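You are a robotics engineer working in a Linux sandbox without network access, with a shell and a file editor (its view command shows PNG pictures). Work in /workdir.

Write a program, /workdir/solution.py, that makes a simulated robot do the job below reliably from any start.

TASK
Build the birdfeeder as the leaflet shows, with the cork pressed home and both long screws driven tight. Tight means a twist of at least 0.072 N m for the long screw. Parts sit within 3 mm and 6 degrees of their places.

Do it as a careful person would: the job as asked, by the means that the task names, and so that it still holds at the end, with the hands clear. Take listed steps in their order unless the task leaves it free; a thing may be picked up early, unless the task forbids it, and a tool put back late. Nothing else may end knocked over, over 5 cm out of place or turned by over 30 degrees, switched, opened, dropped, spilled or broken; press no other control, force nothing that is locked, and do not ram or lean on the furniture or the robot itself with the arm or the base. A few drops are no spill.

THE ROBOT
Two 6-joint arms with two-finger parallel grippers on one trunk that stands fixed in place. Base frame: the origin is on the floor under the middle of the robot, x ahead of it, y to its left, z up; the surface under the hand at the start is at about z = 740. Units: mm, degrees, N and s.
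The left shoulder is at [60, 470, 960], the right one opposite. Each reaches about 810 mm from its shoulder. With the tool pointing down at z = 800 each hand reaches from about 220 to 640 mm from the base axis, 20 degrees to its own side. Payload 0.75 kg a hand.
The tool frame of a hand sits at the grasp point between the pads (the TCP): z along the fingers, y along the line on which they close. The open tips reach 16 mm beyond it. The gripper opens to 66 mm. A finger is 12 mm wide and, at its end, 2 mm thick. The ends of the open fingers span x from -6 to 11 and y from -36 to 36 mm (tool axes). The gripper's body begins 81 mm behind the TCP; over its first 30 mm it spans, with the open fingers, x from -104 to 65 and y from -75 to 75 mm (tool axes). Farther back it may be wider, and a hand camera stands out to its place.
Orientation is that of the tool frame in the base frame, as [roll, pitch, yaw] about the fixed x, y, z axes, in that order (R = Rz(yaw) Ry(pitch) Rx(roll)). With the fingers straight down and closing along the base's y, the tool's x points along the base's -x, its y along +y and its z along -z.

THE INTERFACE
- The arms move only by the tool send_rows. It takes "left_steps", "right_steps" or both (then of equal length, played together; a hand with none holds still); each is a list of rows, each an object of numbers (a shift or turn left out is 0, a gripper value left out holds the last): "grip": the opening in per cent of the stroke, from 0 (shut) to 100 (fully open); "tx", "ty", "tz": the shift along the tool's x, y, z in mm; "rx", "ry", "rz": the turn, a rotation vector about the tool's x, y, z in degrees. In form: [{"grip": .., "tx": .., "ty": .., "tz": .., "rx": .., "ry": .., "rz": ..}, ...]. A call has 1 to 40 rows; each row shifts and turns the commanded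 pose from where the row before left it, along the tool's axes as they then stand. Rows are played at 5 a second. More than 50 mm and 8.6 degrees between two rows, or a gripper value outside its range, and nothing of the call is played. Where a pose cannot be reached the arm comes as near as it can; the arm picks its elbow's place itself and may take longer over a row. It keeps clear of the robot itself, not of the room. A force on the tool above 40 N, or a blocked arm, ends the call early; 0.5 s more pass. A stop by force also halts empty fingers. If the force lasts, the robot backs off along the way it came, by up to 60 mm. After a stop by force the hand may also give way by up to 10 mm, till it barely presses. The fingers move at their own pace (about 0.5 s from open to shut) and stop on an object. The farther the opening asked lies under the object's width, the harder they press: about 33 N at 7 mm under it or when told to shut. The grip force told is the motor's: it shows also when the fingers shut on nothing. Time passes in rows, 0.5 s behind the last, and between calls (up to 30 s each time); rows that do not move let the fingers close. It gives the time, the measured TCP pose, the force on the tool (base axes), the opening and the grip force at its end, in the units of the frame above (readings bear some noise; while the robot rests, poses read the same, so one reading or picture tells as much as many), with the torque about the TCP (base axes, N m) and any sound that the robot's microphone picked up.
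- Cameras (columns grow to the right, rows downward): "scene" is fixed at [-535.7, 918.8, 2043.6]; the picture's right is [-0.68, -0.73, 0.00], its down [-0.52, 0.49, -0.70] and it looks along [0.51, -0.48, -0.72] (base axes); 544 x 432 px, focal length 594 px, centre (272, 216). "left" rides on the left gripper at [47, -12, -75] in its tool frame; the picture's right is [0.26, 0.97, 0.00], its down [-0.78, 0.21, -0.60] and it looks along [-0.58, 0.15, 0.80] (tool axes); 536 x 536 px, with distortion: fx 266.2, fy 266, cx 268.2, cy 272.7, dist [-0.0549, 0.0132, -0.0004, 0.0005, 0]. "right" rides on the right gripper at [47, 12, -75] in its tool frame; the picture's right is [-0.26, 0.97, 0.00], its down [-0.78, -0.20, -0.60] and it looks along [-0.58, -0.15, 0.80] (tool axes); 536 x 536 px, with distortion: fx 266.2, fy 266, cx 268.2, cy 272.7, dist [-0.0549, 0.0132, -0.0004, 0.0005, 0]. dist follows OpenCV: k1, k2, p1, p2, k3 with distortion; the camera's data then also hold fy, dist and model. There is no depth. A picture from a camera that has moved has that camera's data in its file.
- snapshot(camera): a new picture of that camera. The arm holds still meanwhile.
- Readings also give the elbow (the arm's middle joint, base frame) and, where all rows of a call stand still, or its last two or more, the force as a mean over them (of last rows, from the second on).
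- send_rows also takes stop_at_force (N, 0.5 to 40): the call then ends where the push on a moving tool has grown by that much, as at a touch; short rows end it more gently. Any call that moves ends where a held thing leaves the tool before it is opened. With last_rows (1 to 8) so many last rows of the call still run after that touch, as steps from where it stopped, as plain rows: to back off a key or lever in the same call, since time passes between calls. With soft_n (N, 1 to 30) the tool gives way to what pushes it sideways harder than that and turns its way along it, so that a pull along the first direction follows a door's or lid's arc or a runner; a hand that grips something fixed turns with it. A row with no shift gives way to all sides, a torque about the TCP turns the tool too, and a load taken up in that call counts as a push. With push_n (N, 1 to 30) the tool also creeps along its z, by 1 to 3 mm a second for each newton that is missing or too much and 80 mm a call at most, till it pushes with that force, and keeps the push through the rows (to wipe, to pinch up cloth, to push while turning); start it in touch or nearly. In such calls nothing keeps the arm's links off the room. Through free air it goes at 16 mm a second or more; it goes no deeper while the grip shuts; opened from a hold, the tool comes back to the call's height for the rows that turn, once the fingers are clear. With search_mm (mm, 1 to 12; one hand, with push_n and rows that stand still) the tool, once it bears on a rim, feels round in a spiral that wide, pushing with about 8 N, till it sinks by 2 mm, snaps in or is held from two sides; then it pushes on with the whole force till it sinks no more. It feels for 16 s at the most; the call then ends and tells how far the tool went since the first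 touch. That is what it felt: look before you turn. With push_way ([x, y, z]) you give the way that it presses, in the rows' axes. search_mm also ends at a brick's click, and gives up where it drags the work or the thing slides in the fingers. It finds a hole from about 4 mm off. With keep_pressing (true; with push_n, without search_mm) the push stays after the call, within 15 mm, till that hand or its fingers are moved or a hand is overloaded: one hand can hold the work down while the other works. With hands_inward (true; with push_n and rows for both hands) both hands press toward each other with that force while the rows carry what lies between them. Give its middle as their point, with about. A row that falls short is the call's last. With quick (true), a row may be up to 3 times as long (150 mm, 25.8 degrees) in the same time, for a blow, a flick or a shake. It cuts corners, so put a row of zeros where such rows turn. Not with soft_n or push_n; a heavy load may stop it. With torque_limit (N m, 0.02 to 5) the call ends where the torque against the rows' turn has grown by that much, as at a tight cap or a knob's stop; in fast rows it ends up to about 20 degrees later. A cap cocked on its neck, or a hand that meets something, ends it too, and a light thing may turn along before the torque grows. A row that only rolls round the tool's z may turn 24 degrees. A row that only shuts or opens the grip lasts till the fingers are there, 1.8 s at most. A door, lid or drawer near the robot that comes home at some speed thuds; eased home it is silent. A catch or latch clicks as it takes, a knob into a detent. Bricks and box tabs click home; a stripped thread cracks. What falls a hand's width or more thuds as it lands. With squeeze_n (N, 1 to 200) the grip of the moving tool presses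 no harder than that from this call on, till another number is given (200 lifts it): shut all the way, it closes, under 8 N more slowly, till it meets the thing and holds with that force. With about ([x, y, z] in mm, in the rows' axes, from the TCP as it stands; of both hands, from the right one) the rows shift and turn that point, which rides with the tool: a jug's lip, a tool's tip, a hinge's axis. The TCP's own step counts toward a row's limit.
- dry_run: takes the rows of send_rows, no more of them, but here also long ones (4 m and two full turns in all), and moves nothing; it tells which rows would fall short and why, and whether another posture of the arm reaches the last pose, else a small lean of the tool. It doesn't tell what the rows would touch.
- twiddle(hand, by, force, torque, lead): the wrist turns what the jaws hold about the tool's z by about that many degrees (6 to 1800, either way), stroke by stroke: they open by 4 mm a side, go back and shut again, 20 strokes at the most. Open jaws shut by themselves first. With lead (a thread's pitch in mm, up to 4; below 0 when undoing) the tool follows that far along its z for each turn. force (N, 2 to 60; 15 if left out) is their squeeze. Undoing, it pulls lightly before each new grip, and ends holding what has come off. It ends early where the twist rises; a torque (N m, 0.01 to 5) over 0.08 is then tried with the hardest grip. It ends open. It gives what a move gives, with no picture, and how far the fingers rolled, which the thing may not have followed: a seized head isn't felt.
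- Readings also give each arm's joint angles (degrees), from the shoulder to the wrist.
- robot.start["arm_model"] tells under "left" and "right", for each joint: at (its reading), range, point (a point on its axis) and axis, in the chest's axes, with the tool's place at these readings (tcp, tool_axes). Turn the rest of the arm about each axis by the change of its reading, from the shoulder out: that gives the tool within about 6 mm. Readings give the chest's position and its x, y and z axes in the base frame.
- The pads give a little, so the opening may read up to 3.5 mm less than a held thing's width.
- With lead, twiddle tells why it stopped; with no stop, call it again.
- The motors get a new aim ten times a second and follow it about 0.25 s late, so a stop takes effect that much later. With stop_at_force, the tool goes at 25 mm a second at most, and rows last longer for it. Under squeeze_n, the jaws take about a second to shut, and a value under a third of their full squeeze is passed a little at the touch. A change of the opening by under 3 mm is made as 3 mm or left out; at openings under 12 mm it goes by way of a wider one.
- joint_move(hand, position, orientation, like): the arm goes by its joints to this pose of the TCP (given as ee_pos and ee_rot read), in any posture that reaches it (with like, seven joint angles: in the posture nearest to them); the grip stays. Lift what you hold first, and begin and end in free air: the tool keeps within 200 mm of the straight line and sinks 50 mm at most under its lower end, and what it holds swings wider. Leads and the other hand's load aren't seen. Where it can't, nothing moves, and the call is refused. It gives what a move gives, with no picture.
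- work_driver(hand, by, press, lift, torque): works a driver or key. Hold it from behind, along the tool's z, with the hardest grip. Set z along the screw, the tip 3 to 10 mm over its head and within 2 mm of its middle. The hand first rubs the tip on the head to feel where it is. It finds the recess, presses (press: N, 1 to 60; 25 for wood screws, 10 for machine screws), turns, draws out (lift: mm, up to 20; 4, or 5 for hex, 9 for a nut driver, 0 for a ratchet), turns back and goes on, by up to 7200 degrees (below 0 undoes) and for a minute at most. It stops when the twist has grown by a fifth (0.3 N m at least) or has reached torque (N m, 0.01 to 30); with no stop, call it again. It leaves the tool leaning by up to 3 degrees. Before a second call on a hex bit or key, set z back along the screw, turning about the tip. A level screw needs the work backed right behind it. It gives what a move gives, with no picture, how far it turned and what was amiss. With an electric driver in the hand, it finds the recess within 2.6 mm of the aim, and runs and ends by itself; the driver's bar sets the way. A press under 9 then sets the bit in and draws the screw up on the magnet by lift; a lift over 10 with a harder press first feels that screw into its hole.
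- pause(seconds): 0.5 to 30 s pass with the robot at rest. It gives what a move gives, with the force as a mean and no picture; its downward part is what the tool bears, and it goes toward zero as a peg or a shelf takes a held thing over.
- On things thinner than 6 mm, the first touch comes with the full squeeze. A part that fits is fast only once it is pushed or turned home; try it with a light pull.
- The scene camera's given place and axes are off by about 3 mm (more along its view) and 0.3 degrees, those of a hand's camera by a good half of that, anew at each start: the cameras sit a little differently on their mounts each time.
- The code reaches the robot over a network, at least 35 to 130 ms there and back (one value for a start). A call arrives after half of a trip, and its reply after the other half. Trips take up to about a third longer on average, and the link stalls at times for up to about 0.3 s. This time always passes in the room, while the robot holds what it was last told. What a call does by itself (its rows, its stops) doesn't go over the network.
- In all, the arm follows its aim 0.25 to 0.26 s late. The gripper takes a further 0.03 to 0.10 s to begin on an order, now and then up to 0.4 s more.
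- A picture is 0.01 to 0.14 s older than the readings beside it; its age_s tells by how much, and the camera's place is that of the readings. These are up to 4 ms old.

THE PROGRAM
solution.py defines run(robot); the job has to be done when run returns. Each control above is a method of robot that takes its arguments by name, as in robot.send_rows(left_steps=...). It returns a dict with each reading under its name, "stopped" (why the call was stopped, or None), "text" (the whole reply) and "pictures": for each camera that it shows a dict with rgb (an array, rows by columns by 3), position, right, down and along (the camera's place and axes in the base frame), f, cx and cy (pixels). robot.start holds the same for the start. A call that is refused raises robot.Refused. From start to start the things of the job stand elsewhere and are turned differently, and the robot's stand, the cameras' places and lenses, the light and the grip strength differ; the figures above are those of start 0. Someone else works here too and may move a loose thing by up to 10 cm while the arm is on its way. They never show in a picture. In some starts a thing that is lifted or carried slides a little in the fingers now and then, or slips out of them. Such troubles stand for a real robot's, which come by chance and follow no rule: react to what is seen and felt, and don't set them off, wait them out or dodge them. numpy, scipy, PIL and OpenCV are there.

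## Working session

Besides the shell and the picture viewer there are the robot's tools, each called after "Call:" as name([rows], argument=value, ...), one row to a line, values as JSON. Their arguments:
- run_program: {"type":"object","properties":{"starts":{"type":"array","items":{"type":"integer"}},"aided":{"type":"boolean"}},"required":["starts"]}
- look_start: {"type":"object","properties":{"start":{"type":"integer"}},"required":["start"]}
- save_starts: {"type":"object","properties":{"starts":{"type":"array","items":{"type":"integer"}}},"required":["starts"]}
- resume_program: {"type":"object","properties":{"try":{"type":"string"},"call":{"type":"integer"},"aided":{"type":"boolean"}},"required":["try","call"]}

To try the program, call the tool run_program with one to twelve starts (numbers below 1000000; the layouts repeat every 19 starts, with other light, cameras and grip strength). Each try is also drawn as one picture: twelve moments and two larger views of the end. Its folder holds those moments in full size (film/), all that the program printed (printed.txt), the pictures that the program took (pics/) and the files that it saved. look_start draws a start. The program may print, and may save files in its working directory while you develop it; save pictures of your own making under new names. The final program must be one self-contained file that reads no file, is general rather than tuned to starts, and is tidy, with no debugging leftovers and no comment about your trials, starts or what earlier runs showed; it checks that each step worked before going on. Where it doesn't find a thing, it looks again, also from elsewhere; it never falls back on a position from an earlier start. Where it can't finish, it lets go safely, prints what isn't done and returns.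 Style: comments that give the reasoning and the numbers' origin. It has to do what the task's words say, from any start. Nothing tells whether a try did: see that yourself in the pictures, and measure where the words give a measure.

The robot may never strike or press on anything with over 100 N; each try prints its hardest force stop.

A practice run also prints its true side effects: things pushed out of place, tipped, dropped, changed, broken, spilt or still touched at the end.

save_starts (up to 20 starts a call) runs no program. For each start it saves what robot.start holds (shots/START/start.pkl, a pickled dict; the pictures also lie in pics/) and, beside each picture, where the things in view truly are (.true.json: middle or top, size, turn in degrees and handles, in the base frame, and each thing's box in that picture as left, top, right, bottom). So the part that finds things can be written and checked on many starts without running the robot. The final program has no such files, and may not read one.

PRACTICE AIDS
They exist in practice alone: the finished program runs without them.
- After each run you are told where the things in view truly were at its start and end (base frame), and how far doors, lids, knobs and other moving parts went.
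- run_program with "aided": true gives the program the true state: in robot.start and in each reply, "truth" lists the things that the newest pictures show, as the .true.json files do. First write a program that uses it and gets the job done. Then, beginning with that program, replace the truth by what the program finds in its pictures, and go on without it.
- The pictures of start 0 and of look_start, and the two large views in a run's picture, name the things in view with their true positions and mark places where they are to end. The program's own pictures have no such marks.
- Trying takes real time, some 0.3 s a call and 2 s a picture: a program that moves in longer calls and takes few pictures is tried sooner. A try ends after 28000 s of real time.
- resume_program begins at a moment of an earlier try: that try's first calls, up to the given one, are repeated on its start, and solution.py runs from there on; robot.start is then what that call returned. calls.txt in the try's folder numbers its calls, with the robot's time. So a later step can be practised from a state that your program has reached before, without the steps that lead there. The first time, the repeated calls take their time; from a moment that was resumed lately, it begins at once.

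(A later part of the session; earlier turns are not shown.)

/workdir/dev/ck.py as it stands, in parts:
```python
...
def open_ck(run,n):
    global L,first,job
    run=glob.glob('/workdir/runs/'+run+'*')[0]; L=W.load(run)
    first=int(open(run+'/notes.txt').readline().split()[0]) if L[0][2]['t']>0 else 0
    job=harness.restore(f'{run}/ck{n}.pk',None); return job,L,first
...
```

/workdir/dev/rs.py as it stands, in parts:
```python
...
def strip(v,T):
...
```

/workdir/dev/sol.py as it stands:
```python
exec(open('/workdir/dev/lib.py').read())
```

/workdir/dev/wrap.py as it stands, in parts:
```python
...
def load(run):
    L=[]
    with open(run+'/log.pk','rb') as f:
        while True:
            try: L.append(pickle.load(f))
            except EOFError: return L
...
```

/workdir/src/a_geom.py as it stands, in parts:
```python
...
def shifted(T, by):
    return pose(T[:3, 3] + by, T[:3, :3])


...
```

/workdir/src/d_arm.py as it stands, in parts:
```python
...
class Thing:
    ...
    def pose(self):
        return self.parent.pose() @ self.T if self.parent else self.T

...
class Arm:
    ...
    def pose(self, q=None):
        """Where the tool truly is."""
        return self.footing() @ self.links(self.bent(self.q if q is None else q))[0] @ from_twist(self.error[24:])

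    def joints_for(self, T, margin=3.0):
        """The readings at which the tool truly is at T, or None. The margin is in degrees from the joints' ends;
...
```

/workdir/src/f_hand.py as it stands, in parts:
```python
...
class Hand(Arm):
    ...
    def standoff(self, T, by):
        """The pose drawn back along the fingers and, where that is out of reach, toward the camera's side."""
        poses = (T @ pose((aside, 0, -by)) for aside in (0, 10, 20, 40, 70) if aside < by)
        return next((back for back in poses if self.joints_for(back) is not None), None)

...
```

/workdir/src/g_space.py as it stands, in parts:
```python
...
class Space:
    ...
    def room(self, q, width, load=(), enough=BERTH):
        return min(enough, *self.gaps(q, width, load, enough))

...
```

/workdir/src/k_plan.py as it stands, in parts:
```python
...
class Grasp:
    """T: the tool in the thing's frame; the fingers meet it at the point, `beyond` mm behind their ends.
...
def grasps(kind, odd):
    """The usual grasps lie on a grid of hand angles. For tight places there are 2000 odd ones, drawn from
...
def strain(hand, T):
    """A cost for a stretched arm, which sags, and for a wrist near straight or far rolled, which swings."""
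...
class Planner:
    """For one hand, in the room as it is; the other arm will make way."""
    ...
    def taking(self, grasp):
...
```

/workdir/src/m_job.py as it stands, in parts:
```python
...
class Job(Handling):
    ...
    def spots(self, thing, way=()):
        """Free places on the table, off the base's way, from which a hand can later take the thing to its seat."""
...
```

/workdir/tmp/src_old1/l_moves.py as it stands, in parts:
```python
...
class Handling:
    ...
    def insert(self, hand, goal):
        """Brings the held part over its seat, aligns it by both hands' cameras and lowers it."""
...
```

Call:
run_program(starts=[85,95,99,88,97,81,82,83,84,86,87], aided=true)

```text
start 85: the program ran to its end; ended at 645 s after 266 calls; force stops 0; side effects: none; picture: runs/030_start85/film.png
truly, at the start (base frame, mm): feeder base middle [366.0, -57.0, 754.0], turned -94.0 degrees; seed wedge middle [198.0, 43.0, 756.0], turned -91.0 degrees; feeder gable middle [414.0, 361.0, 790.0], turned -69.0 degrees; clear pane middle [410.0, 215.0, 782.0], turned -90.0 degrees; feeder perch middle [188.0, 228.0, 746.0], turned -92.0 degrees; feeder gable middle [259.0, 395.0, 790.0], turned -65.0 degrees; clear pane middle [470.0, 215.0, 782.0], turned -90.0 degrees; feeder perch middle [323.0, 230.0, 746.0], turned -92.0 degrees; green feeder roof middle [251.0, -312.0, 761.0], turned -89.0 degrees; feeder hanger middle [408.0, -365.0, 771.0], turned -74.0 degrees; filler cork middle [418.0, -236.0, 752.0], turned -179.0 degrees; long screw middle [480.0, -210.0, 812.0], turned -90.0 degrees; long screw middle [480.0, -260.0, 812.0], turned -90.0 degrees; electric cross screwdriver middle [479.0, -382.0, 899.0], turned -90.0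 degrees; way bar (green end pushed in: it drives in; red: o middle [474.0, -382.0, 848.0], slid to 5.0 (shut -5.0, open 5.0); cross screwdriver middle [480.0, -466.0, 841.0], turned -90.0 degrees
truly, at the end (base frame, mm): feeder base middle [345.0, -1.0, 754.0], turned -91.0 degrees; seed wedge middle [346.0, -1.0, 772.0], turned -91.0 degrees; feeder gable middle [414.0, 361.0, 790.0], turned -69.0 degrees; clear pane middle [410.0, 215.0, 782.0], turned -90.0 degrees; feeder perch middle [179.0, 228.0, 746.0], turned -91.0 degrees; feeder gable middle [259.0, 395.0, 790.0], turned -65.0 degrees; clear pane middle [470.0, 215.0, 782.0], turned -90.0 degrees; feeder perch middle [252.0, 0.0, 756.0], turned -91.0 degrees; green feeder roof middle [251.0, -312.0, 761.0], turned -89.0 degrees; feeder hanger middle [408.0, -365.0, 771.0], turned -74.0 degrees; filler cork middle [418.0, -236.0, 752.0], turned -179.0 degrees; long screw middle [480.0, -210.0, 812.0], turned -90.0 degrees; long screw middle [480.0, -260.0, 812.0], turned -90.0 degrees; cross screwdriver middle [480.0, -466.0, 841.0], turned -90.0 degrees; electric cross screwdriver middle [479.0, -382.0, 899.0], turned -90.0 degrees; way bar (green end pushed in: it drives in; red: o middle [474.0, -382.0, 848.0], slid to 5.0 (shut -5.0, open 5.0)
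truly, parts that move: way bar (green end pushed in: it drives in; red: o slides from -5 (shut) to 5 (open) mm: 5 at the start, 5 to 5 on the way, 5 at the end; electric cross screwdriver shaft turns from 0 (shut) to 360 (open) degrees: 0 at the start, 0 to 0 on the way, 0 at the end
the perch: the left arm was stopped: stopped in row 3 (left hand): the held thing left the tool; the commanded pose is now the measured one
the perch: it is out of reach
the perch: it is out of reach
the perch: the perch is lost
the perch: it is out of reach
the perch: it is out of reach
the perch: it is out of reach
the perch: it is out of reach
stopped by cfg
calls 266 sim 645 real 636 cpu 124 MB 401

start 95: the program ran to its end; ended at 1267 s after 530 calls; force stops 0; side effects: none; picture: runs/030_start95/film.png
truly, at the start (base frame, mm): feeder base middle [447.0, 30.0, 754.0], turned -104.0 degrees; seed wedge middle [261.0, 10.0, 756.0], turned -78.0 degrees; feeder gable middle [453.0, 395.0, 790.0], turned -99.0 degrees; clear pane middle [410.0, 265.0, 782.0], turned -90.0 degrees; feeder perch middle [215.0, 283.0, 746.0], turned -91.0 degrees; feeder gable middle [261.0, 479.0, 790.0], turned -115.0 degrees; clear pane middle [470.0, 265.0, 782.0], turned -90.0 degrees; feeder perch middle [368.0, 313.0, 746.0], turned -92.0 degrees; green feeder roof middle [255.0, -278.0, 761.0], turned -84.0 degrees; feeder hanger middle [411.0, -225.0, 771.0], turned -105.0 degrees; filler cork middle [216.0, 136.0, 752.0], turned 28.0 degrees; long screw middle [480.0, -160.0, 812.0], turned -90.0 degrees; long screw middle [480.0, -210.0, 812.0], turned -90.0 degrees; electric cross screwdriver middle [479.0, -333.0, 899.0], turned -90.0 degrees; cross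 screwdriver middle [480.0, -416.0, 841.0], turned -90.0 degrees; leaflet middle [746.0, 182.0, 873.0], turned -87.0 degrees
truly, at the end (base frame, mm): feeder base middle [330.0, -159.0, 754.0], turned -98.0 degrees; seed wedge middle [330.0, -158.0, 772.0], turned -98.0 degrees; feeder gable middle [341.0, -84.0, 806.0], turned -98.0 degrees; feeder perch middle [237.0, -145.0, 756.0], turned -98.0 degrees; feeder gable middle [320.0, -233.0, 806.0], turned 82.0 degrees; clear pane middle [294.0, -153.0, 812.0], turned -98.0 degrees; feeder perch middle [424.0, -171.0, 756.0], turned 82.0 degrees; green feeder roof middle [330.0, -158.0, 853.0], turned -98.0 degrees; feeder hanger middle [330.0, -158.0, 905.0], turned -98.0 degrees; filler cork middle [330.0, -158.0, 874.0], turned 50.0 degrees; long screw middle [340.0, -85.0, 815.0], turned -136.0 degrees; long screw middle [320.0, -233.0, 815.0], turned -136.0 degrees; cross screwdriver middle [480.0, -416.0, 841.0], turned -90.0 degrees; electric cross screwdriver middle [482.0, -332.0, 899.0], turned -91.0 degrees
truly, parts that move: electric cross screwdriver shaft turns from 0 (shut) to 360 (open) degrees: 0 at the start, -4671.7 to 0 on the way, -4671.7 at the end; way bar (green end pushed in: it drives in; red: o slides from -5 (shut) to 5 (open) mm: 5 at the start, 5 to 5 on the way, 5 at the end
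The birdfeeder is built.
calls 530 sim 1267 real 1278 cpu 102 MB 385

start 99: the program ran to its end; ended at 1341 s after 536 calls; force stops 0; side effects: none; picture: runs/030_start99/film.png
truly, at the start (base frame, mm): feeder base middle [511.0, 14.0, 754.0], turned 29.0 degrees; seed wedge middle [309.0, 90.0, 756.0], turned -73.0 degrees; feeder gable middle [456.0, 488.0, 790.0], turned -81.0 degrees; clear pane middle [510.0, 265.0, 782.0], turned -90.0 degrees; feeder perch middle [341.0, 290.0, 756.0], turned -90.0 degrees; feeder gable middle [335.0, 442.0, 790.0], turned -61.0 degrees; clear pane middle [570.0, 265.0, 782.0], turned -90.0 degrees; feeder perch middle [463.0, 290.0, 746.0], turned -88.0 degrees; green feeder roof middle [340.0, -278.0, 761.0], turned -92.0 degrees; feeder hanger middle [465.0, -258.0, 771.0], turned -96.0 degrees; filler cork middle [322.0, -8.0, 752.0], turned -100.0 degrees; long screw middle [580.0, -160.0, 812.0], turned -90.0 degrees; long screw middle [580.0, -210.0, 812.0], turned -90.0 degrees; electric cross screwdriver middle [579.0, -333.0, 899.0], turned -90.0 degrees; cross screwdriver middle [580.0, -416.0, 841.0], turned -90.0 degrees
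truly, at the end (base frame, mm): feeder base middle [333.0, -155.0, 754.0], turned 89.0 degrees; seed wedge middle [333.0, -155.0, 772.0], turned -91.0 degrees; feeder gable middle [334.0, -80.0, 806.0], turned -91.0 degrees; feeder perch middle [239.0, -153.0, 756.0], turned -91.0 degrees; feeder gable middle [332.0, -230.0, 806.0], turned 89.0 degrees; clear pane middle [297.0, -154.0, 812.0], turned -91.0 degrees; feeder perch middle [428.0, -156.0, 756.0], turned -91.0 degrees; green feeder roof middle [333.0, -155.0, 853.0], turned -91.0 degrees; feeder hanger middle [332.0, -155.0, 905.0], turned -91.0 degrees; filler cork middle [333.0, -155.0, 874.0], turned -101.0 degrees; long screw middle [332.0, -230.0, 815.0], turned -130.0 degrees; long screw middle [335.0, -80.0, 815.0], turned -162.0 degrees; electric cross screwdriver middle [578.0, -331.0, 899.0], turned -90.0 degrees; cross screwdriver middle [580.0, -416.0, 841.0], turned -90.0 degrees; electric cross screwdriver shaft middle [580.0, -332.0, 795.0], turned to -4854.8 degrees (shut 0.0, open 360.0)
truly, parts that move: electric cross screwdriver shaft turns from 0 (shut) to 360 (open) degrees: 0 at the start, -4854.8 to 0 on the way, -4854.8 at the end; way bar (green end pushed in: it drives in; red: o slides from -5 (shut) to 5 (open) mm: 5 at the start, 5 to 5 on the way, 5 at the end
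The birdfeeder is built.
calls 536 sim 1341 real 1230 cpu 107 MB 387

start 88: the program ran to its end; ended at 1313 s after 601 calls; force stops 0; side effects: none; picture: runs/030_start88/film.png
truly, at the start (base frame, mm): feeder base middle [390.0, -54.0, 754.0], turned 6.0 degrees; seed wedge middle [208.0, 50.0, 756.0], turned -88.0 degrees; feeder gable middle [468.0, 411.0, 790.0], turned -69.0 degrees; clear pane middle [410.0, 215.0, 782.0], turned -90.0 degrees; feeder perch middle [336.0, 221.0, 746.0], turned -93.0 degrees; feeder gable middle [340.0, 433.0, 790.0], turned -107.0 degrees; clear pane middle [470.0, 215.0, 782.0], turned -90.0 degrees; feeder perch middle [299.0, 240.0, 756.0], turned -90.0 degrees; green feeder roof middle [276.0, -347.0, 761.0], turned -109.0 degrees; feeder hanger middle [641.0, -254.0, 771.0], turned 92.0 degrees; filler cork middle [232.0, -81.0, 752.0], turned -57.0 degrees; long screw middle [480.0, -210.0, 812.0], turned -90.0 degrees; long screw middle [480.0, -260.0, 812.0], turned -90.0 degrees; electric cross screwdriver middle [479.0, -382.0, 899.0], turned -90.0 degrees; way bar (green end pushed in: it drives in; red: o middle [474.0, -382.0, 848.0], slid to 5.0 (shut -5.0, open 5.0); cross screwdriver middle [480.0, -466.0, 841.0], turned -90.0 degrees
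truly, at the end (base frame, mm): feeder base middle [345.0, -16.0, 754.0], turned -90.0 degrees; seed wedge middle [346.0, -16.0, 772.0], turned 90.0 degrees; feeder gable middle [448.0, 475.0, 749.0], turned 128.0 degrees; clear pane middle [410.0, 215.0, 782.0], turned -90.0 degrees; feeder perch middle [252.0, -15.0, 756.0], turned -90.0 degrees; feeder gable middle [340.0, 433.0, 790.0], turned -107.0 degrees; clear pane middle [470.0, 215.0, 782.0], turned -90.0 degrees; feeder perch middle [440.0, -17.0, 756.0], turned -90.0 degrees; green feeder roof middle [276.0, -347.0, 761.0], turned -109.0 degrees; feeder hanger middle [641.0, -254.0, 771.0], turned 92.0 degrees; filler cork middle [374.0, -437.0, 752.0], turned -57.0 degrees; long screw middle [480.0, -210.0, 812.0], turned -90.0 degrees; long screw middle [480.0, -260.0, 812.0], turned -90.0 degrees; electric cross screwdriver middle [479.0, -382.0, 899.0], turned -90.0 degrees; cross screwdriver middle [480.0, -466.0, 841.0], turned -90.0 degrees; way bar (green end pushed in: it drives in; red: o middle [474.0, -382.0, 848.0], slid to 5.0 (shut -5.0, open 5.0)
truly, parts that move: way bar (green end pushed in: it drives in; red: o slides from -5 (shut) to 5 (open) mm: 5 at the start, 5 to 5 on the way, 5 at the end; electric cross screwdriver shaft turns from 0 (shut) to 360 (open) degrees: 0 at the start, 0 to 0 on the way, 0 at the end
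the gable: the left arm was stopped: stopped in row 10 (left hand): the held thing left the tool; the commanded pose is now the measured one
the gable: the gable is lost
the gable: the gable is lost
the gable: the gable is lost
the gable: the gable is lost
the gable: the gable is lost
the gable: the gable is lost
the gable: the gable is lost
stopped by cfg
calls 601 sim 1313 real 1000 cpu 132 MB 426

start 97: the program ran to its end; ended at 1533 s after 636 calls; force stops 0; side effects: none; picture: runs/030_start97/film.png
truly, at the start (base frame, mm): feeder base middle [532.0, 33.0, 754.0], turned -82.0 degrees; seed wedge middle [254.0, -25.0, 756.0], turned -67.0 degrees; feeder gable middle [478.0, 474.0, 790.0], turned -70.0 degrees; clear pane middle [460.0, 265.0, 782.0], turned -90.0 degrees; feeder perch middle [246.0, 269.0, 746.0], turned -81.0 degrees; feeder gable middle [337.0, 467.0, 790.0], turned -120.0 degrees; clear pane middle [520.0, 265.0, 782.0], turned -90.0 degrees; feeder perch middle [349.0, 290.0, 756.0], turned -90.0 degrees; green feeder roof middle [308.0, -235.0, 761.0], turned -86.0 degrees; feeder hanger middle [467.0, -261.0, 771.0], turned -95.0 degrees; filler cork middle [592.0, -157.0, 752.0], turned -120.0 degrees; long screw middle [530.0, -160.0, 812.0], turned -90.0 degrees; long screw middle [530.0, -210.0, 812.0], turned -90.0 degrees; electric cross screwdriver middle [529.0, -332.0, 899.0], turned -90.0 degrees; way bar (green end pushed in: it drives in; red: o middle [524.0, -332.0, 848.0], slid to 5.0 (shut -5.0, open 5.0); cross screwdriver middle [530.0, -416.0, 841.0], turned -90.0 degrees
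truly, at the end (base frame, mm): feeder base middle [343.0, -158.0, 754.0], turned -90.0 degrees; seed wedge middle [343.0, -158.0, 772.0], turned -90.0 degrees; feeder gable middle [343.0, -83.0, 806.0], turned -90.0 degrees; feeder perch middle [249.0, -157.0, 756.0], turned -90.0 degrees; feeder gable middle [343.0, -233.0, 806.0], turned 90.0 degrees; clear pane middle [307.0, -157.0, 812.0], turned -90.0 degrees; feeder perch middle [438.0, -157.0, 756.0], turned -90.0 degrees; green feeder roof middle [343.0, -157.0, 853.0], turned -90.0 degrees; feeder hanger middle [344.0, -157.0, 905.0], turned 89.0 degrees; filler cork middle [343.0, -157.0, 874.0], turned -121.0 degrees; long screw middle [343.0, -83.0, 815.0], turned -132.0 degrees; long screw middle [343.0, -233.0, 815.0], turned 130.0 degrees; cross screwdriver middle [530.0, -416.0, 841.0], turned -90.0 degrees; electric cross screwdriver middle [529.0, -330.0, 899.0], turned -91.0 degrees; electric cross screwdriver shaft middle [530.0, -332.0, 795.0], turned to -4757.3 degrees (shut 0.0, open 360.0)
truly, parts that move: way bar (green end pushed in: it drives in; red: o slides from -5 (shut) to 5 (open) mm: 5 at the start, 5 to 5 on the way, 5 at the end; electric cross screwdriver shaft turns from 0 (shut) to 360 (open) degrees: 0 at the start, -4757.3 to 0 on the way, -4757.3 at the end
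the cork: it is out of reach
the cork: it is out of reach
the cork: it is out of reach
the cork: the cork is lost
the cork: it is out of reach
the cork: it is out of reach
the cork: it is out of reach
The birdfeeder is built.
calls 636 sim 1533 real 1426 cpu 128 MB 387

start 81: the program ran to its end; ended at 1218 s after 513 calls; force stops 0; side effects: none; picture: runs/030_start81/film.png
truly, at the start (base frame, mm): feeder base middle [443.0, 48.0, 754.0], turned -79.0 degrees; seed wedge middle [255.0, 87.0, 756.0], turned -109.0 degrees; feeder gable middle [473.0, 521.0, 790.0], turned -72.0 degrees; clear pane middle [460.0, 315.0, 782.0], turned -90.0 degrees; feeder perch middle [244.0, 327.0, 746.0], turned -78.0 degrees; feeder gable middle [309.0, 494.0, 790.0], turned -82.0 degrees; clear pane middle [520.0, 315.0, 782.0], turned -90.0 degrees; feeder perch middle [349.0, 340.0, 756.0], turned -90.0 degrees; green feeder roof middle [305.0, -219.0, 761.0], turned -92.0 degrees; feeder hanger middle [428.0, -191.0, 771.0], turned -85.0 degrees; filler cork middle [403.0, 250.0, 752.0], turned -101.0 degrees; long screw middle [530.0, -110.0, 812.0], turned -90.0 degrees; long screw middle [530.0, -160.0, 812.0], turned -90.0 degrees; electric cross screwdriver middle [529.0, -283.0, 899.0], turned -90.0 degrees; way bar (green end pushed in: it drives in; red: o middle [524.0, -283.0, 848.0], slid to 5.0 (shut -5.0, open 5.0); electric cross screwdriver shaft middle [530.0, -283.0, 795.0], turned to 0.0 degrees (shut 0.0, open 360.0)
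truly, at the end (base frame, mm): feeder base middle [341.0, -165.0, 754.0], turned -91.0 degrees; seed wedge middle [341.0, -165.0, 772.0], turned -91.0 degrees; feeder gable middle [342.0, -90.0, 806.0], turned -91.0 degrees; feeder perch middle [247.0, -164.0, 756.0], turned -91.0 degrees; feeder gable middle [341.0, -240.0, 806.0], turned 89.0 degrees; clear pane middle [306.0, -164.0, 812.0], turned -91.0 degrees; feeder perch middle [435.0, -165.0, 756.0], turned -91.0 degrees; green feeder roof middle [341.0, -164.0, 853.0], turned -91.0 degrees; feeder hanger middle [342.0, -165.0, 905.0], turned -91.0 degrees; filler cork middle [341.0, -164.0, 874.0], turned -101.0 degrees; long screw middle [342.0, -90.0, 815.0], turned -133.0 degrees; long screw middle [340.0, -240.0, 815.0], turned -135.0 degrees; cross screwdriver middle [530.0, -366.0, 841.0], turned -90.0 degrees; electric cross screwdriver middle [528.0, -280.0, 899.0], turned -89.0 degrees; way bar (green end pushed in: it drives in; red: o middle [524.0, -281.0, 848.0], slid to 5.0 (shut -5.0, open 5.0); electric cross screwdriver shaft middle [530.0, -282.0, 795.0], turned to -4736.5 degrees (shut 0.0, open 360.0)
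truly, parts that move: way bar (green end pushed in: it drives in; red: o slides from -5 (shut) to 5 (open) mm: 5 at the start, 5 to 5 on the way, 5 at the end; electric cross screwdriver shaft turns from 0 (shut) to 360 (open) degrees: 0 at the start, -4736.5 to 0 on the way, -4736.5 at the end
The birdfeeder is built.
calls 513 sim 1218 real 1133 cpu 94 MB 400

start 82: the program ran to its end; ended at 1210 s after 511 calls; force stops 0; side effects: none; picture: runs/030_start82/film.png
truly, at the start (base frame, mm): feeder base middle [438.0, -23.0, 754.0], turned -90.0 degrees; seed wedge middle [247.0, 4.0, 756.0], turned -106.0 degrees; feeder gable middle [499.0, 350.0, 790.0], turned -83.0 degrees; clear pane middle [460.0, 215.0, 782.0], turned -90.0 degrees; feeder perch middle [394.0, 224.0, 746.0], turned -95.0 degrees; feeder gable middle [273.0, 407.0, 790.0], turned -118.0 degrees; clear pane middle [520.0, 215.0, 782.0], turned -90.0 degrees; feeder perch middle [349.0, 240.0, 756.0], turned -90.0 degrees; green feeder roof middle [333.0, -361.0, 761.0], turned -113.0 degrees; feeder hanger middle [708.0, -209.0, 771.0], turned 23.0 degrees; filler cork middle [390.0, -194.0, 752.0], turned 177.0 degrees; long screw middle [530.0, -210.0, 812.0], turned -90.0 degrees; long screw middle [530.0, -260.0, 812.0], turned -90.0 degrees; electric cross screwdriver middle [529.0, -383.0, 899.0], turned -90.0 degrees; leaflet middle [675.0, 122.0, 873.0], turned -86.0 degrees; way bar (green end pushed in: it drives in; red: o middle [524.0, -383.0, 848.0], slid to 5.0 (shut -5.0, open 5.0)
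truly, at the end (base frame, mm): feeder base middle [340.0, -166.0, 754.0], turned -92.0 degrees; feeder gable middle [343.0, -90.0, 806.0], turned -92.0 degrees; feeder perch middle [434.0, -168.0, 756.0], turned 88.0 degrees; feeder gable middle [337.0, -240.0, 806.0], turned 88.0 degrees; feeder perch middle [245.0, -161.0, 756.0], turned -92.0 degrees; green feeder roof middle [340.0, -165.0, 853.0], turned -92.0 degrees; feeder hanger middle [341.0, -165.0, 905.0], turned 88.0 degrees; filler cork middle [340.0, -165.0, 874.0], turned 175.0 degrees; long screw middle [342.0, -91.0, 815.0], turned -135.0 degrees; long screw middle [337.0, -240.0, 815.0], turned 138.0 degrees; electric cross screwdriver middle [528.0, -381.0, 899.0], turned -90.0 degrees; cross screwdriver middle [530.0, -466.0, 841.0], turned -90.0 degrees; way bar (green end pushed in: it drives in; red: o middle [524.0, -382.0, 848.0], slid to 5.0 (shut -5.0, open 5.0); electric cross screwdriver shaft middle [530.0, -382.0, 795.0], turned to -5078.4 degrees (shut 0.0, open 360.0)
truly, parts that move: way bar (green end pushed in: it drives in; red: o slides from -5 (shut) to 5 (open) mm: 5 at the start, 5 to 5 on the way, 5 at the end; electric cross screwdriver shaft turns from 0 (shut) to 360 (open) degrees: 0 at the start, -5078.4 to 0 on the way, -5078.4 at the end
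The birdfeeder is built.
calls 511 sim 1210 real 1227 cpu 92 MB 388

start 83: the program ran to its end; ended at 1419 s after 618 calls; force stops 0; side effects: none; picture: runs/030_start83/film.png
truly, at the start (base frame, mm): feeder base middle [487.0, 21.0, 754.0], turned -146.0 degrees; seed wedge middle [263.0, 14.0, 756.0], turned -86.0 degrees; feeder gable middle [554.0, 413.0, 790.0], turned -104.0 degrees; clear pane middle [460.0, 265.0, 782.0], turned -90.0 degrees; feeder perch middle [258.0, 306.0, 746.0], turned -93.0 degrees; feeder gable middle [449.0, 487.0, 790.0], turned -106.0 degrees; clear pane middle [520.0, 265.0, 782.0], turned -90.0 degrees; feeder perch middle [414.0, 294.0, 746.0], turned -87.0 degrees; green feeder roof middle [340.0, -299.0, 761.0], turned -89.0 degrees; feeder hanger middle [463.0, -308.0, 771.0], turned -93.0 degrees; filler cork middle [631.0, -182.0, 752.0], turned -16.0 degrees; long screw middle [530.0, -160.0, 812.0], turned -90.0 degrees; long screw middle [530.0, -210.0, 812.0], turned -90.0 degrees; electric cross screwdriver middle [529.0, -332.0, 899.0], turned -90.0 degrees; cross screwdriver middle [530.0, -416.0, 841.0], turned -90.0 degrees
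truly, at the end (base frame, mm): feeder base middle [336.0, -159.0, 754.0], turned -92.0 degrees; seed wedge middle [337.0, -158.0, 772.0], turned -92.0 degrees; feeder gable middle [339.0, -84.0, 806.0], turned -92.0 degrees; feeder perch middle [242.0, -155.0, 756.0], turned -92.0 degrees; feeder gable middle [334.0, -234.0, 806.0], turned 88.0 degrees; clear pane middle [300.0, -157.0, 812.0], turned -92.0 degrees; feeder perch middle [431.0, -161.0, 756.0], turned 88.0 degrees; green feeder roof middle [337.0, -159.0, 853.0], turned -92.0 degrees; feeder hanger middle [338.0, -159.0, 905.0], turned -92.0 degrees; filler cork middle [337.0, -159.0, 874.0], turned 13.0 degrees; long screw middle [339.0, -84.0, 815.0], turned -131.0 degrees; long screw middle [334.0, -234.0, 815.0], turned 39.0 degrees; cross screwdriver middle [530.0, -416.0, 841.0], turned -90.0 degrees; electric cross screwdriver middle [529.0, -330.0, 899.0], turned -90.0 degrees; way bar (green end pushed in: it drives in; red: o middle [524.0, -331.0, 848.0], slid to 5.0 (shut -5.0, open 5.0); electric cross screwdriver shaft middle [530.0, -332.0, 795.0], turned to -18437.8 degrees (shut 0.0, open 360.0)
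truly, parts that move: electric cross screwdriver shaft turns from 0 (shut) to 360 (open) degrees: 0 at the start, -18437.8 to 0 on the way, -18437.8 at the end; way bar (green end pushed in: it drives in; red: o slides from -5 (shut) to 5 (open) mm: 5 at the start, 5 to 5 on the way, 5 at the end
The birdfeeder is built.
calls 618 sim 1419 real 1558 cpu 110 MB 386

start 84: the program ran to its end; ended at 1444 s after 610 calls; force stops 0; side effects: none; picture: runs/030_start84/film.png
truly, at the start (base frame, mm): feeder base middle [548.0, 91.0, 754.0], turned -87.0 degrees; seed wedge middle [275.0, 27.0, 756.0], turned -173.0 degrees; feeder gable middle [616.0, 467.0, 790.0], turned -72.0 degrees; clear pane middle [460.0, 315.0, 782.0], turned -90.0 degrees; feeder perch middle [271.0, 221.0, 746.0], turned -68.0 degrees; feeder gable middle [387.0, 509.0, 790.0], turned -127.0 degrees; clear pane middle [520.0, 315.0, 782.0], turned -90.0 degrees; feeder perch middle [383.0, 309.0, 746.0], turned -100.0 degrees; green feeder roof middle [345.0, -216.0, 761.0], turned -86.0 degrees; feeder hanger middle [528.0, -61.0, 771.0], turned 6.0 degrees; filler cork middle [384.0, -5.0, 752.0], turned -96.0 degrees; long screw middle [530.0, -110.0, 812.0], turned -90.0 degrees; long screw middle [530.0, -160.0, 812.0], turned -90.0 degrees; electric cross screwdriver middle [529.0, -283.0, 899.0], turned -90.0 degrees; cross screwdriver middle [530.0, -366.0, 841.0], turned -90.0 degrees
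truly, at the end (base frame, mm): feeder base middle [336.0, -156.0, 754.0], turned -97.0 degrees; seed wedge middle [336.0, -155.0, 772.0], turned -97.0 degrees; feeder gable middle [345.0, -81.0, 806.0], turned -97.0 degrees; feeder perch middle [429.0, -167.0, 756.0], turned -97.0 degrees; feeder gable middle [326.0, -230.0, 806.0], turned 83.0 degrees; clear pane middle [301.0, -151.0, 812.0], turned -97.0 degrees; feeder perch middle [243.0, -143.0, 756.0], turned -97.0 degrees; green feeder roof middle [336.0, -156.0, 853.0], turned -97.0 degrees; feeder hanger middle [336.0, -156.0, 905.0], turned 83.0 degrees; filler cork middle [336.0, -156.0, 874.0], turned -45.0 degrees; long screw middle [326.0, -230.0, 815.0], turned 14.0 degrees; long screw middle [345.0, -82.0, 815.0], turned -167.0 degrees; cross screwdriver middle [530.0, -366.0, 841.0], turned -90.0 degrees; electric cross screwdriver middle [528.0, -280.0, 899.0], turned -90.0 degrees; way bar (green end pushed in: it drives in; red: o middle [524.0, -281.0, 848.0], slid to 5.0 (shut -5.0, open 5.0); electric cross screwdriver shaft middle [529.0, -282.0, 795.0], turned to -10824.2 degrees (shut 0.0, open 360.0)
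truly, parts that move: way bar (green end pushed in: it drives in; red: o slides from -5 (shut) to 5 (open) mm: 5 at the start, 5 to 5 on the way, 5 at the end; electric cross screwdriver shaft turns from 0 (shut) to 360 (open) degrees: 0 at the start, -10824.2 to 0 on the way, -10824.2 at the end
The birdfeeder is built.
calls 610 sim 1444 real 1435 cpu 117 MB 389

start 86: the program ran to its end; ended at 1281 s after 541 calls; force stops 0; side effects: none; picture: runs/030_start86/film.png
truly, at the start (base frame, mm): feeder base middle [477.0, 77.0, 754.0], turned 103.0 degrees; seed wedge middle [285.0, 160.0, 756.0], turned -95.0 degrees; feeder gable middle [541.0, 487.0, 790.0], turned -107.0 degrees; clear pane middle [460.0, 315.0, 782.0], turned -90.0 degrees; feeder perch middle [254.0, 378.0, 746.0], turned -105.0 degrees; feeder gable middle [423.0, 447.0, 790.0], turned -86.0 degrees; clear pane middle [520.0, 315.0, 782.0], turned -90.0 degrees; feeder perch middle [349.0, 340.0, 756.0], turned -90.0 degrees; green feeder roof middle [300.0, -227.0, 761.0], turned -96.0 degrees; feeder hanger middle [461.0, -195.0, 771.0], turned -98.0 degrees; filler cork middle [288.0, -9.0, 752.0], turned -72.0 degrees; long screw middle [530.0, -110.0, 812.0], turned -90.0 degrees; long screw middle [530.0, -160.0, 812.0], turned -90.0 degrees; electric cross screwdriver middle [529.0, -282.0, 899.0], turned -90.0 degrees; way bar (green end pushed in: it drives in; red: o middle [524.0, -282.0, 848.0], slid to 5.0 (shut -5.0, open 5.0); cross screwdriver middle [530.0, -366.0, 841.0], turned -90.0 degrees
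truly, at the end (base frame, mm): feeder base middle [339.0, -158.0, 754.0], turned 89.0 degrees; seed wedge middle [339.0, -157.0, 772.0], turned -91.0 degrees; feeder gable middle [340.0, -82.0, 806.0], turned -91.0 degrees; feeder perch middle [245.0, -155.0, 756.0], turned -91.0 degrees; feeder gable middle [338.0, -232.0, 806.0], turned 89.0 degrees; clear pane middle [303.0, -156.0, 812.0], turned -91.0 degrees; feeder perch middle [434.0, -158.0, 756.0], turned -91.0 degrees; green feeder roof middle [339.0, -157.0, 853.0], turned -91.0 degrees; feeder hanger middle [339.0, -157.0, 905.0], turned -91.0 degrees; filler cork middle [339.0, -157.0, 874.0], turned -76.0 degrees; long screw middle [338.0, -233.0, 815.0], turned -135.0 degrees; long screw middle [341.0, -83.0, 815.0], turned -162.0 degrees; cross screwdriver middle [530.0, -366.0, 841.0], turned -90.0 degrees; electric cross screwdriver middle [528.0, -282.0, 899.0], turned -90.0 degrees; way bar (green end pushed in: it drives in; red: o middle [524.0, -282.0, 848.0], slid to 5.0 (shut -5.0, open 5.0); electric cross screwdriver shaft middle [530.0, -282.0, 795.0], turned to -4725.0 degrees (shut 0.0, open 360.0)
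truly, parts that move: way bar (green end pushed in: it drives in; red: o slides from -5 (shut) to 5 (open) mm: 5 at the start, 5 to 5 on the way, 5 at the end; electric cross screwdriver shaft turns from 0 (shut) to 360 (open) degrees: 0 at the start, -4725 to 0 on the way, -4725 at the end
The birdfeeder is built.
calls 541 sim 1281 real 1280 cpu 98 MB 386

start 87: the program ran to its end; ended at 1395 s after 582 calls; force stops 0; side effects: none; picture: runs/030_start87/film.png
truly, at the start (base frame, mm): feeder base middle [470.0, -36.0, 754.0], turned -95.0 degrees; seed wedge middle [270.0, -22.0, 756.0], turned -121.0 degrees; feeder gable middle [457.0, 403.0, 790.0], turned -81.0 degrees; clear pane middle [460.0, 215.0, 782.0], turned -90.0 degrees; feeder perch middle [257.0, 184.0, 746.0], turned -83.0 degrees; feeder gable middle [317.0, 401.0, 790.0], turned -65.0 degrees; clear pane middle [520.0, 215.0, 782.0], turned -90.0 degrees; feeder perch middle [400.0, 238.0, 746.0], turned -87.0 degrees; green feeder roof middle [387.0, -292.0, 761.0], turned -99.0 degrees; feeder hanger middle [637.0, -126.0, 771.0], turned 76.0 degrees; filler cork middle [262.0, -120.0, 752.0], turned -20.0 degrees; long screw middle [530.0, -210.0, 812.0], turned -90.0 degrees; long screw middle [530.0, -260.0, 812.0], turned -90.0 degrees; electric cross screwdriver middle [529.0, -383.0, 899.0], turned -90.0 degrees; way bar (green end pushed in: it drives in; red: o middle [524.0, -383.0, 848.0], slid to 5.0 (shut -5.0, open 5.0); cross screwdriver middle [530.0, -466.0, 841.0], turned -90.0 degrees
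truly, at the end (base frame, mm): feeder base middle [336.0, -163.0, 754.0], turned -91.0 degrees; seed wedge middle [335.0, -162.0, 772.0], turned 89.0 degrees; feeder gable middle [338.0, -87.0, 806.0], turned -91.0 degrees; feeder perch middle [242.0, -160.0, 756.0], turned -91.0 degrees; feeder gable middle [335.0, -237.0, 806.0], turned 89.0 degrees; clear pane middle [300.0, -161.0, 812.0], turned -91.0 degrees; feeder perch middle [430.0, -164.0, 756.0], turned 89.0 degrees; green feeder roof middle [336.0, -162.0, 853.0], turned -91.0 degrees; feeder hanger middle [336.0, -162.0, 905.0], turned 89.0 degrees; filler cork middle [336.0, -162.0, 874.0], turned -22.0 degrees; long screw middle [334.0, -238.0, 815.0], turned -119.0 degrees; long screw middle [338.0, -88.0, 815.0], turned -107.0 degrees; electric cross screwdriver middle [527.0, -383.0, 899.0], turned -90.0 degrees; cross screwdriver middle [530.0, -466.0, 841.0], turned -90.0 degrees; way bar (green end pushed in: it drives in; red: o middle [523.0, -383.0, 848.0], slid to 5.0 (shut -5.0, open 5.0); electric cross screwdriver shaft middle [530.0, -383.0, 795.0], turned to -5725.6 degrees (shut 0.0, open 360.0)
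truly, parts that move: way bar (green end pushed in: it drives in; red: o slides from -5 (shut) to 5 (open) mm: 5 at the start, 5 to 5 on the way, 5 at the end; electric cross screwdriver shaft turns from 0 (shut) to 360 (open) degrees: 0 at the start, -5725.6 to 0 on the way, -5725.6 at the end
The birdfeeder is built.
calls 582 sim 1395 real 1392 cpu 110 MB 374
```

```bash
cd /workdir
grep -n "=====\|TROUBLE\|heard\|plan\|grip" runs/030_start85/notes.txt | tail -32 | cut -c1-170 | head -16; grep -n "=====\|TROUBLE\|heard\|plan\|grip" runs/030_start88/notes.txt | grep -A4 -m1 "the gable" | cut -c1-170; grep -n "cork" runs/030_start97/notes.txt | head -40 | cut -c1-150
```

```text
22: 37   98 ===== the base
35: 47  154 ===== the base
37: 47  154 plan wedge right cost 7.84 grasp [-4. 0. 0.]  goal [360.2 -57. 755.9] 86.37 0
44: 54  175 grip wedge 39.00 [ 0.74 0.61 -1.2  0.08 0.13 -0.16]
87: 97  242 ===== the base
96:104  266 grip base 7.60 [ 0.01 -0.32 0.51 -0.05 -0.  0.07]
100:110  276 ===== the wedge
101:110  276 plan wedge right cost 3.07 grasp [ -0.  -0. -180.]  goal [337.4 -2.1 756. ] 89.34 0
109:119  304 grip wedge 38.80 [ 0.91 0.4 -0.32 -0.03 0.21 -0.06]
127:139  335 ===== the perch
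128:139  335 plan perch left cost 5.07 grasp [ -0.  -0. -180.]  goal [244.3 -2.5 755.9] 89.61 0
135:145  347 grip perch 10.60 [ 0.01 -0.99 0.73 0.33 0.12 -0.3 ]
158:166  391 ===== the perch
159:166  391 plan perch left cost 14.68 grasp [-31.9 -11.7 -3.4]  goal [432.5 -3.3 755.9] -90.69 0
169:179  424 grip perch 9.60 [ 0.4  0.51 -1.25 -0.28 -0.11 0.04]
170:180  425 TROUBLE the perch the left arm was stopped: stopped in row 3 (left hand): the held thing left the tool; the commanded pose is now the measured one
195:212  515 ===== the gable
196:212  515 plan gable left cost 0.55 grasp [ 0. 0. 90.]  goal [342.  56.4 756. ] -90.35 0
203:218  530 grip gable 17.40 [-0.89 -0.81 1.08 0.14 -0.08 0.13]
205:222  542 TROUBLE the gable the left arm was stopped: stopped in row 10 (left hand): the held thing left the tool; the commanded pose is now the measured one
206:222  542 ===== the gable
18: 35   96 find cork 0.42645732 0.42 [ 593.9 -160.5 740. ] -0.00
293:297  726 ===== the cork
294:297  726 TROUBLE the cork it is out of reach
295:297  726 ===== the cork
296:305  748 still cork 0.42
297:305  748 TROUBLE the cork it is out of reach
298:305  748 ===== the cork
299:312  765 still cork 0.42
300:312  765 TROUBLE the cork it is out of reach
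301:312  765 ===== the cork
302:318  779 still cork 0.46
303:318  779 find cork 0.55875456 0.46 [ 594.7 -160.2 740. ] -0.00
304:326  794 still cork 0.45
305:326  794 find cork 0.58400863 0.45 [ 594.1 -160.4 740. ] 0.00
306:356  856 still cork 0.46
307:356  856 find cork 0.5516563 0.46 [ 594.2 -160.3 740. ] -0.00
308:356  856 TROUBLE the cork the cork is lost
309:356  856 ===== the cork
310:364  869 still cork 0.38
311:364  869 TROUBLE the cork it is out of reach
312:364  869 ===== the cork
313:372  888 still cork 0.42
314:372  888 TROUBLE the cork it is out of reach
315:372  888 ===== the cork
316:381  907 still cork 0.39
317:381  907 TROUBLE the cork it is out of reach
318:381  907 ===== the cork
319:389  925 still cork 0.40
320:389  925 plan cork right cost 18.77 grasp [ -9.7 -9.6 -23.4] odd goal [ 405. -160. 740.] 0.00 0.00
321:391  934   see r cork  112 [-0.07 0.06 -0.2  0.01 0.01 0. ]
322:391  934   slide cork 92 0 [-50. -0.]
323:393  938   see r cork  127 [ 0.25 0.28 0.32 0.  0.  -0. ]
324:393  938   slide cork 105 0 [-46. -0.]
328:396  944 grip cork 33.10 [-0.61 0.57 -1.32 -0.16 -0.27 0.19]
329:398  948   see r cork  156 [ 0.97 -0.19 0.18 0.2 -0.26 0.03]
330:401  957   see r cork  149 [-0.03 -0.04 0.05 -0.04 0.  -0.01]
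331:407  966   see r cork  158 [ 0.18 -0.73 -0.05 0.  0.  -0. ]
332:407  966   slide cork 142 0 [-94. -0.]
333:407  966 ===== the cork
334:407  966 plan cork right cost 2.73 grasp [-9.4 9.4 89.6]  goal [341.7 33.1 862.1] 0.91 0
```

```bash
cd /workdir; sed -n 159,176p runs/030_start85/notes.txt | cut -c1-170; python dev/tr.py 030_start85 176 182 perch all | cut -c1-200; echo; sed -n 196,212p runs/030_start88/notes.txt | cut -c1-170;  python dev/tr.py 030_start88 216 226 gable all | cut -c1-200
```

```text
166  391 plan perch left cost 14.68 grasp [-31.9 -11.7 -3.4]  goal [432.5 -3.3 755.9] -90.69 0
170  407   see l perch  414 [-2.97 0.31 -0.08 -0.  0.02 0.02]
170  407   slide perch 274 268 [22. 0.]
172  409   see l perch  366 [-0.06 -0.11 0.01 0.  0.  0.02]
172  409   slide perch 217 222 [26. 0.]
172  409   settle [14.3 -4.4 21. ]
174  414   settle [-0.38 0.7 -1.44]
175  417   settle [1.04 0.39 3.17]
176  419   settle [0.31 0.44 1.86]
177  421   settle [-0.1 -0.23 1.49]
179  424 grip perch 9.60 [ 0.4  0.51 -1.25 -0.28 -0.11 0.04]
180  425 TROUBLE the perch the left arm was stopped: stopped in row 3 (left hand): the held thing left the tool; the commanded pose is now the measured one
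182  428 ===== the perch
186  436 still perch 0.52
186  436 TROUBLE the perch it is out of reach
186  436 ===== the perch
192  457 still perch 0.42
192  457 TROUBLE the perch it is out of reach
176 send  settle [0.31 0.44 1.86] || per(1 -93 16 y0 t11)
177 send  settle [-0.1 -0.23 1.49] 
179 send grip perch 9.60 [ 0.4 0.51 -1.25 -0.28 -0.11 0.04] 
180 send TROUBLE the perch the left arm was stopped: stopped in row 3 (left hand): the held thing left the tool; the commanded pose is now the measured one 
182 send ===== the perch 

212  515 plan gable left cost 0.55 grasp [ 0. 0. 90.]  goal [342.  56.4 756. ] -90.35 0
214  522   see l gable  298 [ 0.6 -1.61 -1.  -0.04 -0.05 0.02]
214  522   slide gable 170 71 [0. 6.]
216  525   see l gable  306 [ 0.15 0.7  0.21 0.03 0.03 -0.03]
216  525   slide gable 159 43 [0. 6.]
216  525   settle [ 0.3 -0.72 -0.61]
217  529   settle [-1.16 0.46 -1.19]
218  530 grip gable 17.40 [-0.89 -0.81 1.08 0.14 -0.08 0.13]
220  533   see l gable  244 [-0.45 -0.36 0.22 -0.12 0.22 -0.11]
222  542 TROUBLE the gable the left arm was stopped: stopped in row 10 (left hand): the held thing left the tool; the commanded pose is now the measured one
222  542 ===== the gable
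231  557 still gable 0.08
239  574 still gable 0.06
266  626 still gable 0.05
266  626 TROUBLE the gable the gable is lost
266  626 ===== the gable
273  641 still gable 0.09
216 snap  see l gable 306 [ 0.15 0.7 0.21 0.03 0.03 -0.03];  slide gable 159 43 [0. 6.];  settle [ 0.3 -0.72 -0.61] || 
217 send  settle [-1.16 0.46 -1.19] 
218 send grip gable 17.40 [-0.89 -0.81 1.08 0.14 -0.08 0.13] 
220 snap  see l gable 244 [-0.45 -0.36 0.22 -0.12 0.22 -0.11] 
222 send TROUBLE the gable the left arm was stopped: stopped in row 10 (left hand): the held thing left the tool; the commanded pose is now the measured one; ===== the gable 
```

```bash
cd /workdir; cat > tmp/t.py <<'EOF'
import sys; sys.path.insert(0,'/workdir/dev')
import wrap as W, glob
for run,a,b in (('030_start85',178,181),('030_start88',217,223)):
    L=W.load('/workdir/runs/'+run)
    for n in range(a,b):
        c,arg,r=L[n][:3]
        print(n,c,len(arg.get('left_steps',[])),r.get('left_ee_pos'),r.get('left_grip_width'),r.get('left_gripper_force'),r.get('left_force'),r.get('stopped'))
# all slips so far
for f in sorted(glob.glob('/workdir/runs/0[23]*/notes.txt')):
    for l in open(f):
        if 'left the tool' in l: print(f.split('/')[-2],l[:110].strip())
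EOF
python tmp/t.py; ls -d runs/0[23]* | wc -l
```

```text
178 send_rows 7 [194.7, 224.8, 755.6] 17.3 0.0 [-0.5, 1.3, 0.2] None
179 send_rows 1 [194.7, 224.7, 755.6] 9.6 32.9 [0.8, 0.4, 1.2] None
180 send_rows 13 [198.3, 221.7, 761.2] 0.0 23.7 [-0.3, 0.0, -0.6] stopped in row 3 (left hand): the held thing left the tool; the commanded pose is now the measured one
217 send_rows 14 [464.2, 407.5, 830.7] 36.0 0.1 [-1.1, -0.2, -1.5] None
218 send_rows 1 [464.2, 407.5, 830.8] 17.4 32.8 [-1.0, -0.2, 0.0] None
219 send_rows 12 [464.3, 408.0, 857.2] 17.4 32.9 [0.2, -0.2, -2.4] None
220 snapshot 0 None None None None None
221 send_rows 0 [464.5, 408.0, 857.4] 17.4 32.8 [0.8, -0.1, -1.2] None
222 send_rows 38 [467.1, 387.6, 950.6] 0.0 25.4 [-3.5, 1.9, -0.9] stopped in row 10 (left hand): the held thing left the tool; the commanded pose is now the measured one
028_start69 41  142 TROUBLE the base the left arm was stopped: stopped in row 1 (left hand): the held thing left the tool
028_start71 178  454 TROUBLE the perch the left arm was stopped: stopped in row 18 (left hand): the held thing left the to
028_start74 176  418 TROUBLE the gable the left arm was stopped: stopped in row 10 (left hand): the held thing left the to
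030_start85 180  425 TROUBLE the perch the left arm was stopped: stopped in row 3 (left hand): the held thing left the too
030_start88 222  542 TROUBLE the gable the left arm was stopped: stopped in row 10 (left hand): the held thing left the to
50
```

```bash
cd /workdir; cat > tmp/t.py <<'EOF'
import sys; sys.path.insert(0,'/workdir/dev')
from ck import *
import collections
job,L,first=open_ck('030_start97',297)
t,=job.bench.of(CORK); h=job.bench.right
for o in job.bench.things:
    if o.seat is None and o.pose()[1,3]<0: print(o.kind.name,o.pose()[:3,3])
P=Planner(job.bench,h,t)
C=collections.Counter(); res=[]
for g in grasps(CORK,False)+grasps(CORK,True):
    T=t.pose()@g.T; q=h.joints_for(T)
    if q is None: C['reach']+=1; continue
    legs=[(T,g.opening)]+[(h.standoff(T, g.depth + more), width) for more, width in ((0, g.opening), (LOOK / 2, (g.opening+OPENING)/2), (LOOK, OPENING))]
    if any(a is None for a,w in legs) or h.joints_for(shifted(T,25*EZ)) is None: C['reach2']+=1; continue
    r=np.array([P.before.room(h.joints_for(a),w) for a,w in legs]+[P.after.room(h.joints_for(shifted(T,25*EZ)),34)])
    C['ok' if r.min()>.5 else 'leg%d'%np.argmax(r<.5)]+=1
    res.append((r,tw(inv(DOWN_T)@g.T)[3:],round(strain(h,T),1),g.rough,round(g.cost,1),round(P.taking(g),1)))
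print(C)
for r in sorted(res,key=lambda r:-r[0].min())[:10]: print(r)
print(len(job.spots(t)))
EOF
python tmp/t.py
```

```text
driver [ 528.74 -336.57  746.  ]
driver block [ 528.57 -378.07  740.  ]
hand driver [ 528.41 -419.57  740.  ]
screw block [ 533.66 -190.36  740.  ]
screw [ 533.68 -215.36  746.  ]
screw [ 533.65 -165.36  746.  ]
cork [ 593.89 -160.49  740.  ]
hanger [ 468.64 -264.1   740.  ]
Counter({'reach': 1466, 'leg0': 623, 'leg1': 2})
(array([0.16, 3.35, 2.83, 8.  , 1.95]), array([ -9.67,  -9.63, -23.39]), np.float64(0.7), True, np.float64(1.7), inf)
(array([ 0.46,  1.35,  1.7 , 10.7 , -0.83]), array([ -6.86,  -7.59, -24.87]), np.float64(1.5), np.False_, np.float64(0.8), inf)
(array([ 0.91, -1.54, -1.54,  5.61, -1.54]), array([  0., -12.,   0.]), np.float64(1.1), False, 0.2, np.float64(inf))
(array([-3.01, -1.37, -1.37,  6.93,  1.01]), array([ -2.9 ,  -7.69, -40.75]), np.float64(1.9), np.False_, np.float64(0.1), inf)
(array([ 1.72, -1.09, -4.33,  9.56, -0.74]), array([-10.54,  -7.8 , -27.27]), np.float64(1.2), True, np.float64(2.1), np.float64(inf))
(array([-2.29, -4.5 , -1.68,  3.06, -0.13]), array([ -6.99, -11.5 , -33.48]), np.float64(0.6), np.False_, np.float64(0.5), inf)
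(array([-1.79, -4.06, -2.65,  8.81, -4.51]), array([ -3.14, -11.72, -29.89]), np.float64(0.7), False, 0.2, inf)
(array([-4.74, -4.2 ,  6.34, 15.73, -1.57]), array([-11.86,  -1.94, 175.33]), np.float64(1.9), np.False_, np.float64(0.1), inf)
(array([-4.89, -3.72, -3.35,  3.67, -0.16]), array([ -0.76,  -8.93, -48.76]), np.float64(1.6), np.False_, np.float64(0.3), inf)
(array([-4.98, -4.54,  6.92, 20.34, -0.86]), array([ -9.31,  -1.66, 157.71]), np.float64(1.9), np.False_, np.float64(0.2), inf)
1236
```

```bash
cd /workdir; cat > tmp/t.py <<'EOF'
import sys; sys.path.insert(0,'/workdir/dev')
from ck import *
import collections
job,L,first=open_ck('030_start97',297)
t,=job.bench.of(CORK); h=job.bench.right
P=Planner(job.bench,h,t)
rnd=np.random.default_rng(0); res=[]
for _ in range(6000):
    yaw,pitch,roll=rnd.uniform((-180,-40,-24),(180,40,24))
    g=Grasp((0,0,13.5+5*abs(math.sin(pitch*DEG))),yaw,pitch,roll,34,45,19)
    T=t.pose()@g.T; q=h.joints_for(T)
    if q is None or P.before.room(q,45)<0.5: continue
    legs=[(T,g.opening)]+[(h.standoff(T, g.depth + more), width) for more, width in ((0, g.opening), (LOOK / 2, (g.opening+OPENING)/2), (LOOK, OPENING))]
    if any(a is None for a,w in legs) or h.joints_for(shifted(T,25*EZ)) is None: continue
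    r=np.array([P.before.room(h.joints_for(a),w) for a,w in legs]+[P.after.room(h.joints_for(shifted(T,25*EZ)),34)])
    res.append((r,np.array([yaw,pitch,roll]),round(strain(h,T),1),round(P.taking(g),1)))
for r in sorted(res,key=lambda r:-r[0].min())[:12]: print(r)
EOF
python tmp/t.py; for r in runs/0*_start21 runs/0*_start59 runs/0*_start78; do grep -H "plan cork" $r/notes.txt | cut -c1-140; done
```

```text
(array([2.33, 2.24, 2.29, 6.53, 2.53]), array([-4.87,  9.56,  0.55]), np.float64(1.7), np.float64(9.7))
(array([ 2.47,  0.53, -0.08, 17.22,  2.47]), array([13.02,  5.9 , 14.44]), np.float64(1.4), np.float64(inf))
(array([ 3.39, -0.21, -1.22, 12.71,  3.39]), array([15.21,  8.24, 13.56]), np.float64(1.0), np.float64(inf))
(array([ 1.61, -2.67,  0.02,  6.65,  0.37]), array([-14.05,   4.59,   6.99]), np.float64(1.7), np.float64(inf))
(array([ 3.3 , -1.6 , -6.21, 14.87,  1.54]), array([ 8.2 ,  5.2 , 19.75]), np.float64(1.0), np.float64(inf))
runs/028_start59/notes.txt:340  832 plan cork right cost 14.09 grasp [ -6.9 -7.6 -24.9] odd goal [ 405. -160. 740.] 0.00 0.00
runs/028_start59/notes.txt:358  876 plan cork right cost 2.84 grasp [-15.7  4.2 149.3]  goal [345.  34.6 862.2] 1.66 0
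runs/029_start78/notes.txt:313  770 plan cork right cost 13.29 grasp [ -6.9 -7.6 -24.9] odd goal [ 405. -200. 740.] 0.00 0.00
runs/029_start78/notes.txt:331  814 plan cork right cost 2.75 grasp [-9.4 9.4 89.6]  goal [347.4 28.3 862.1] 0.79 0grep: runs/012_start21/notes.txt: No such file or directory
```

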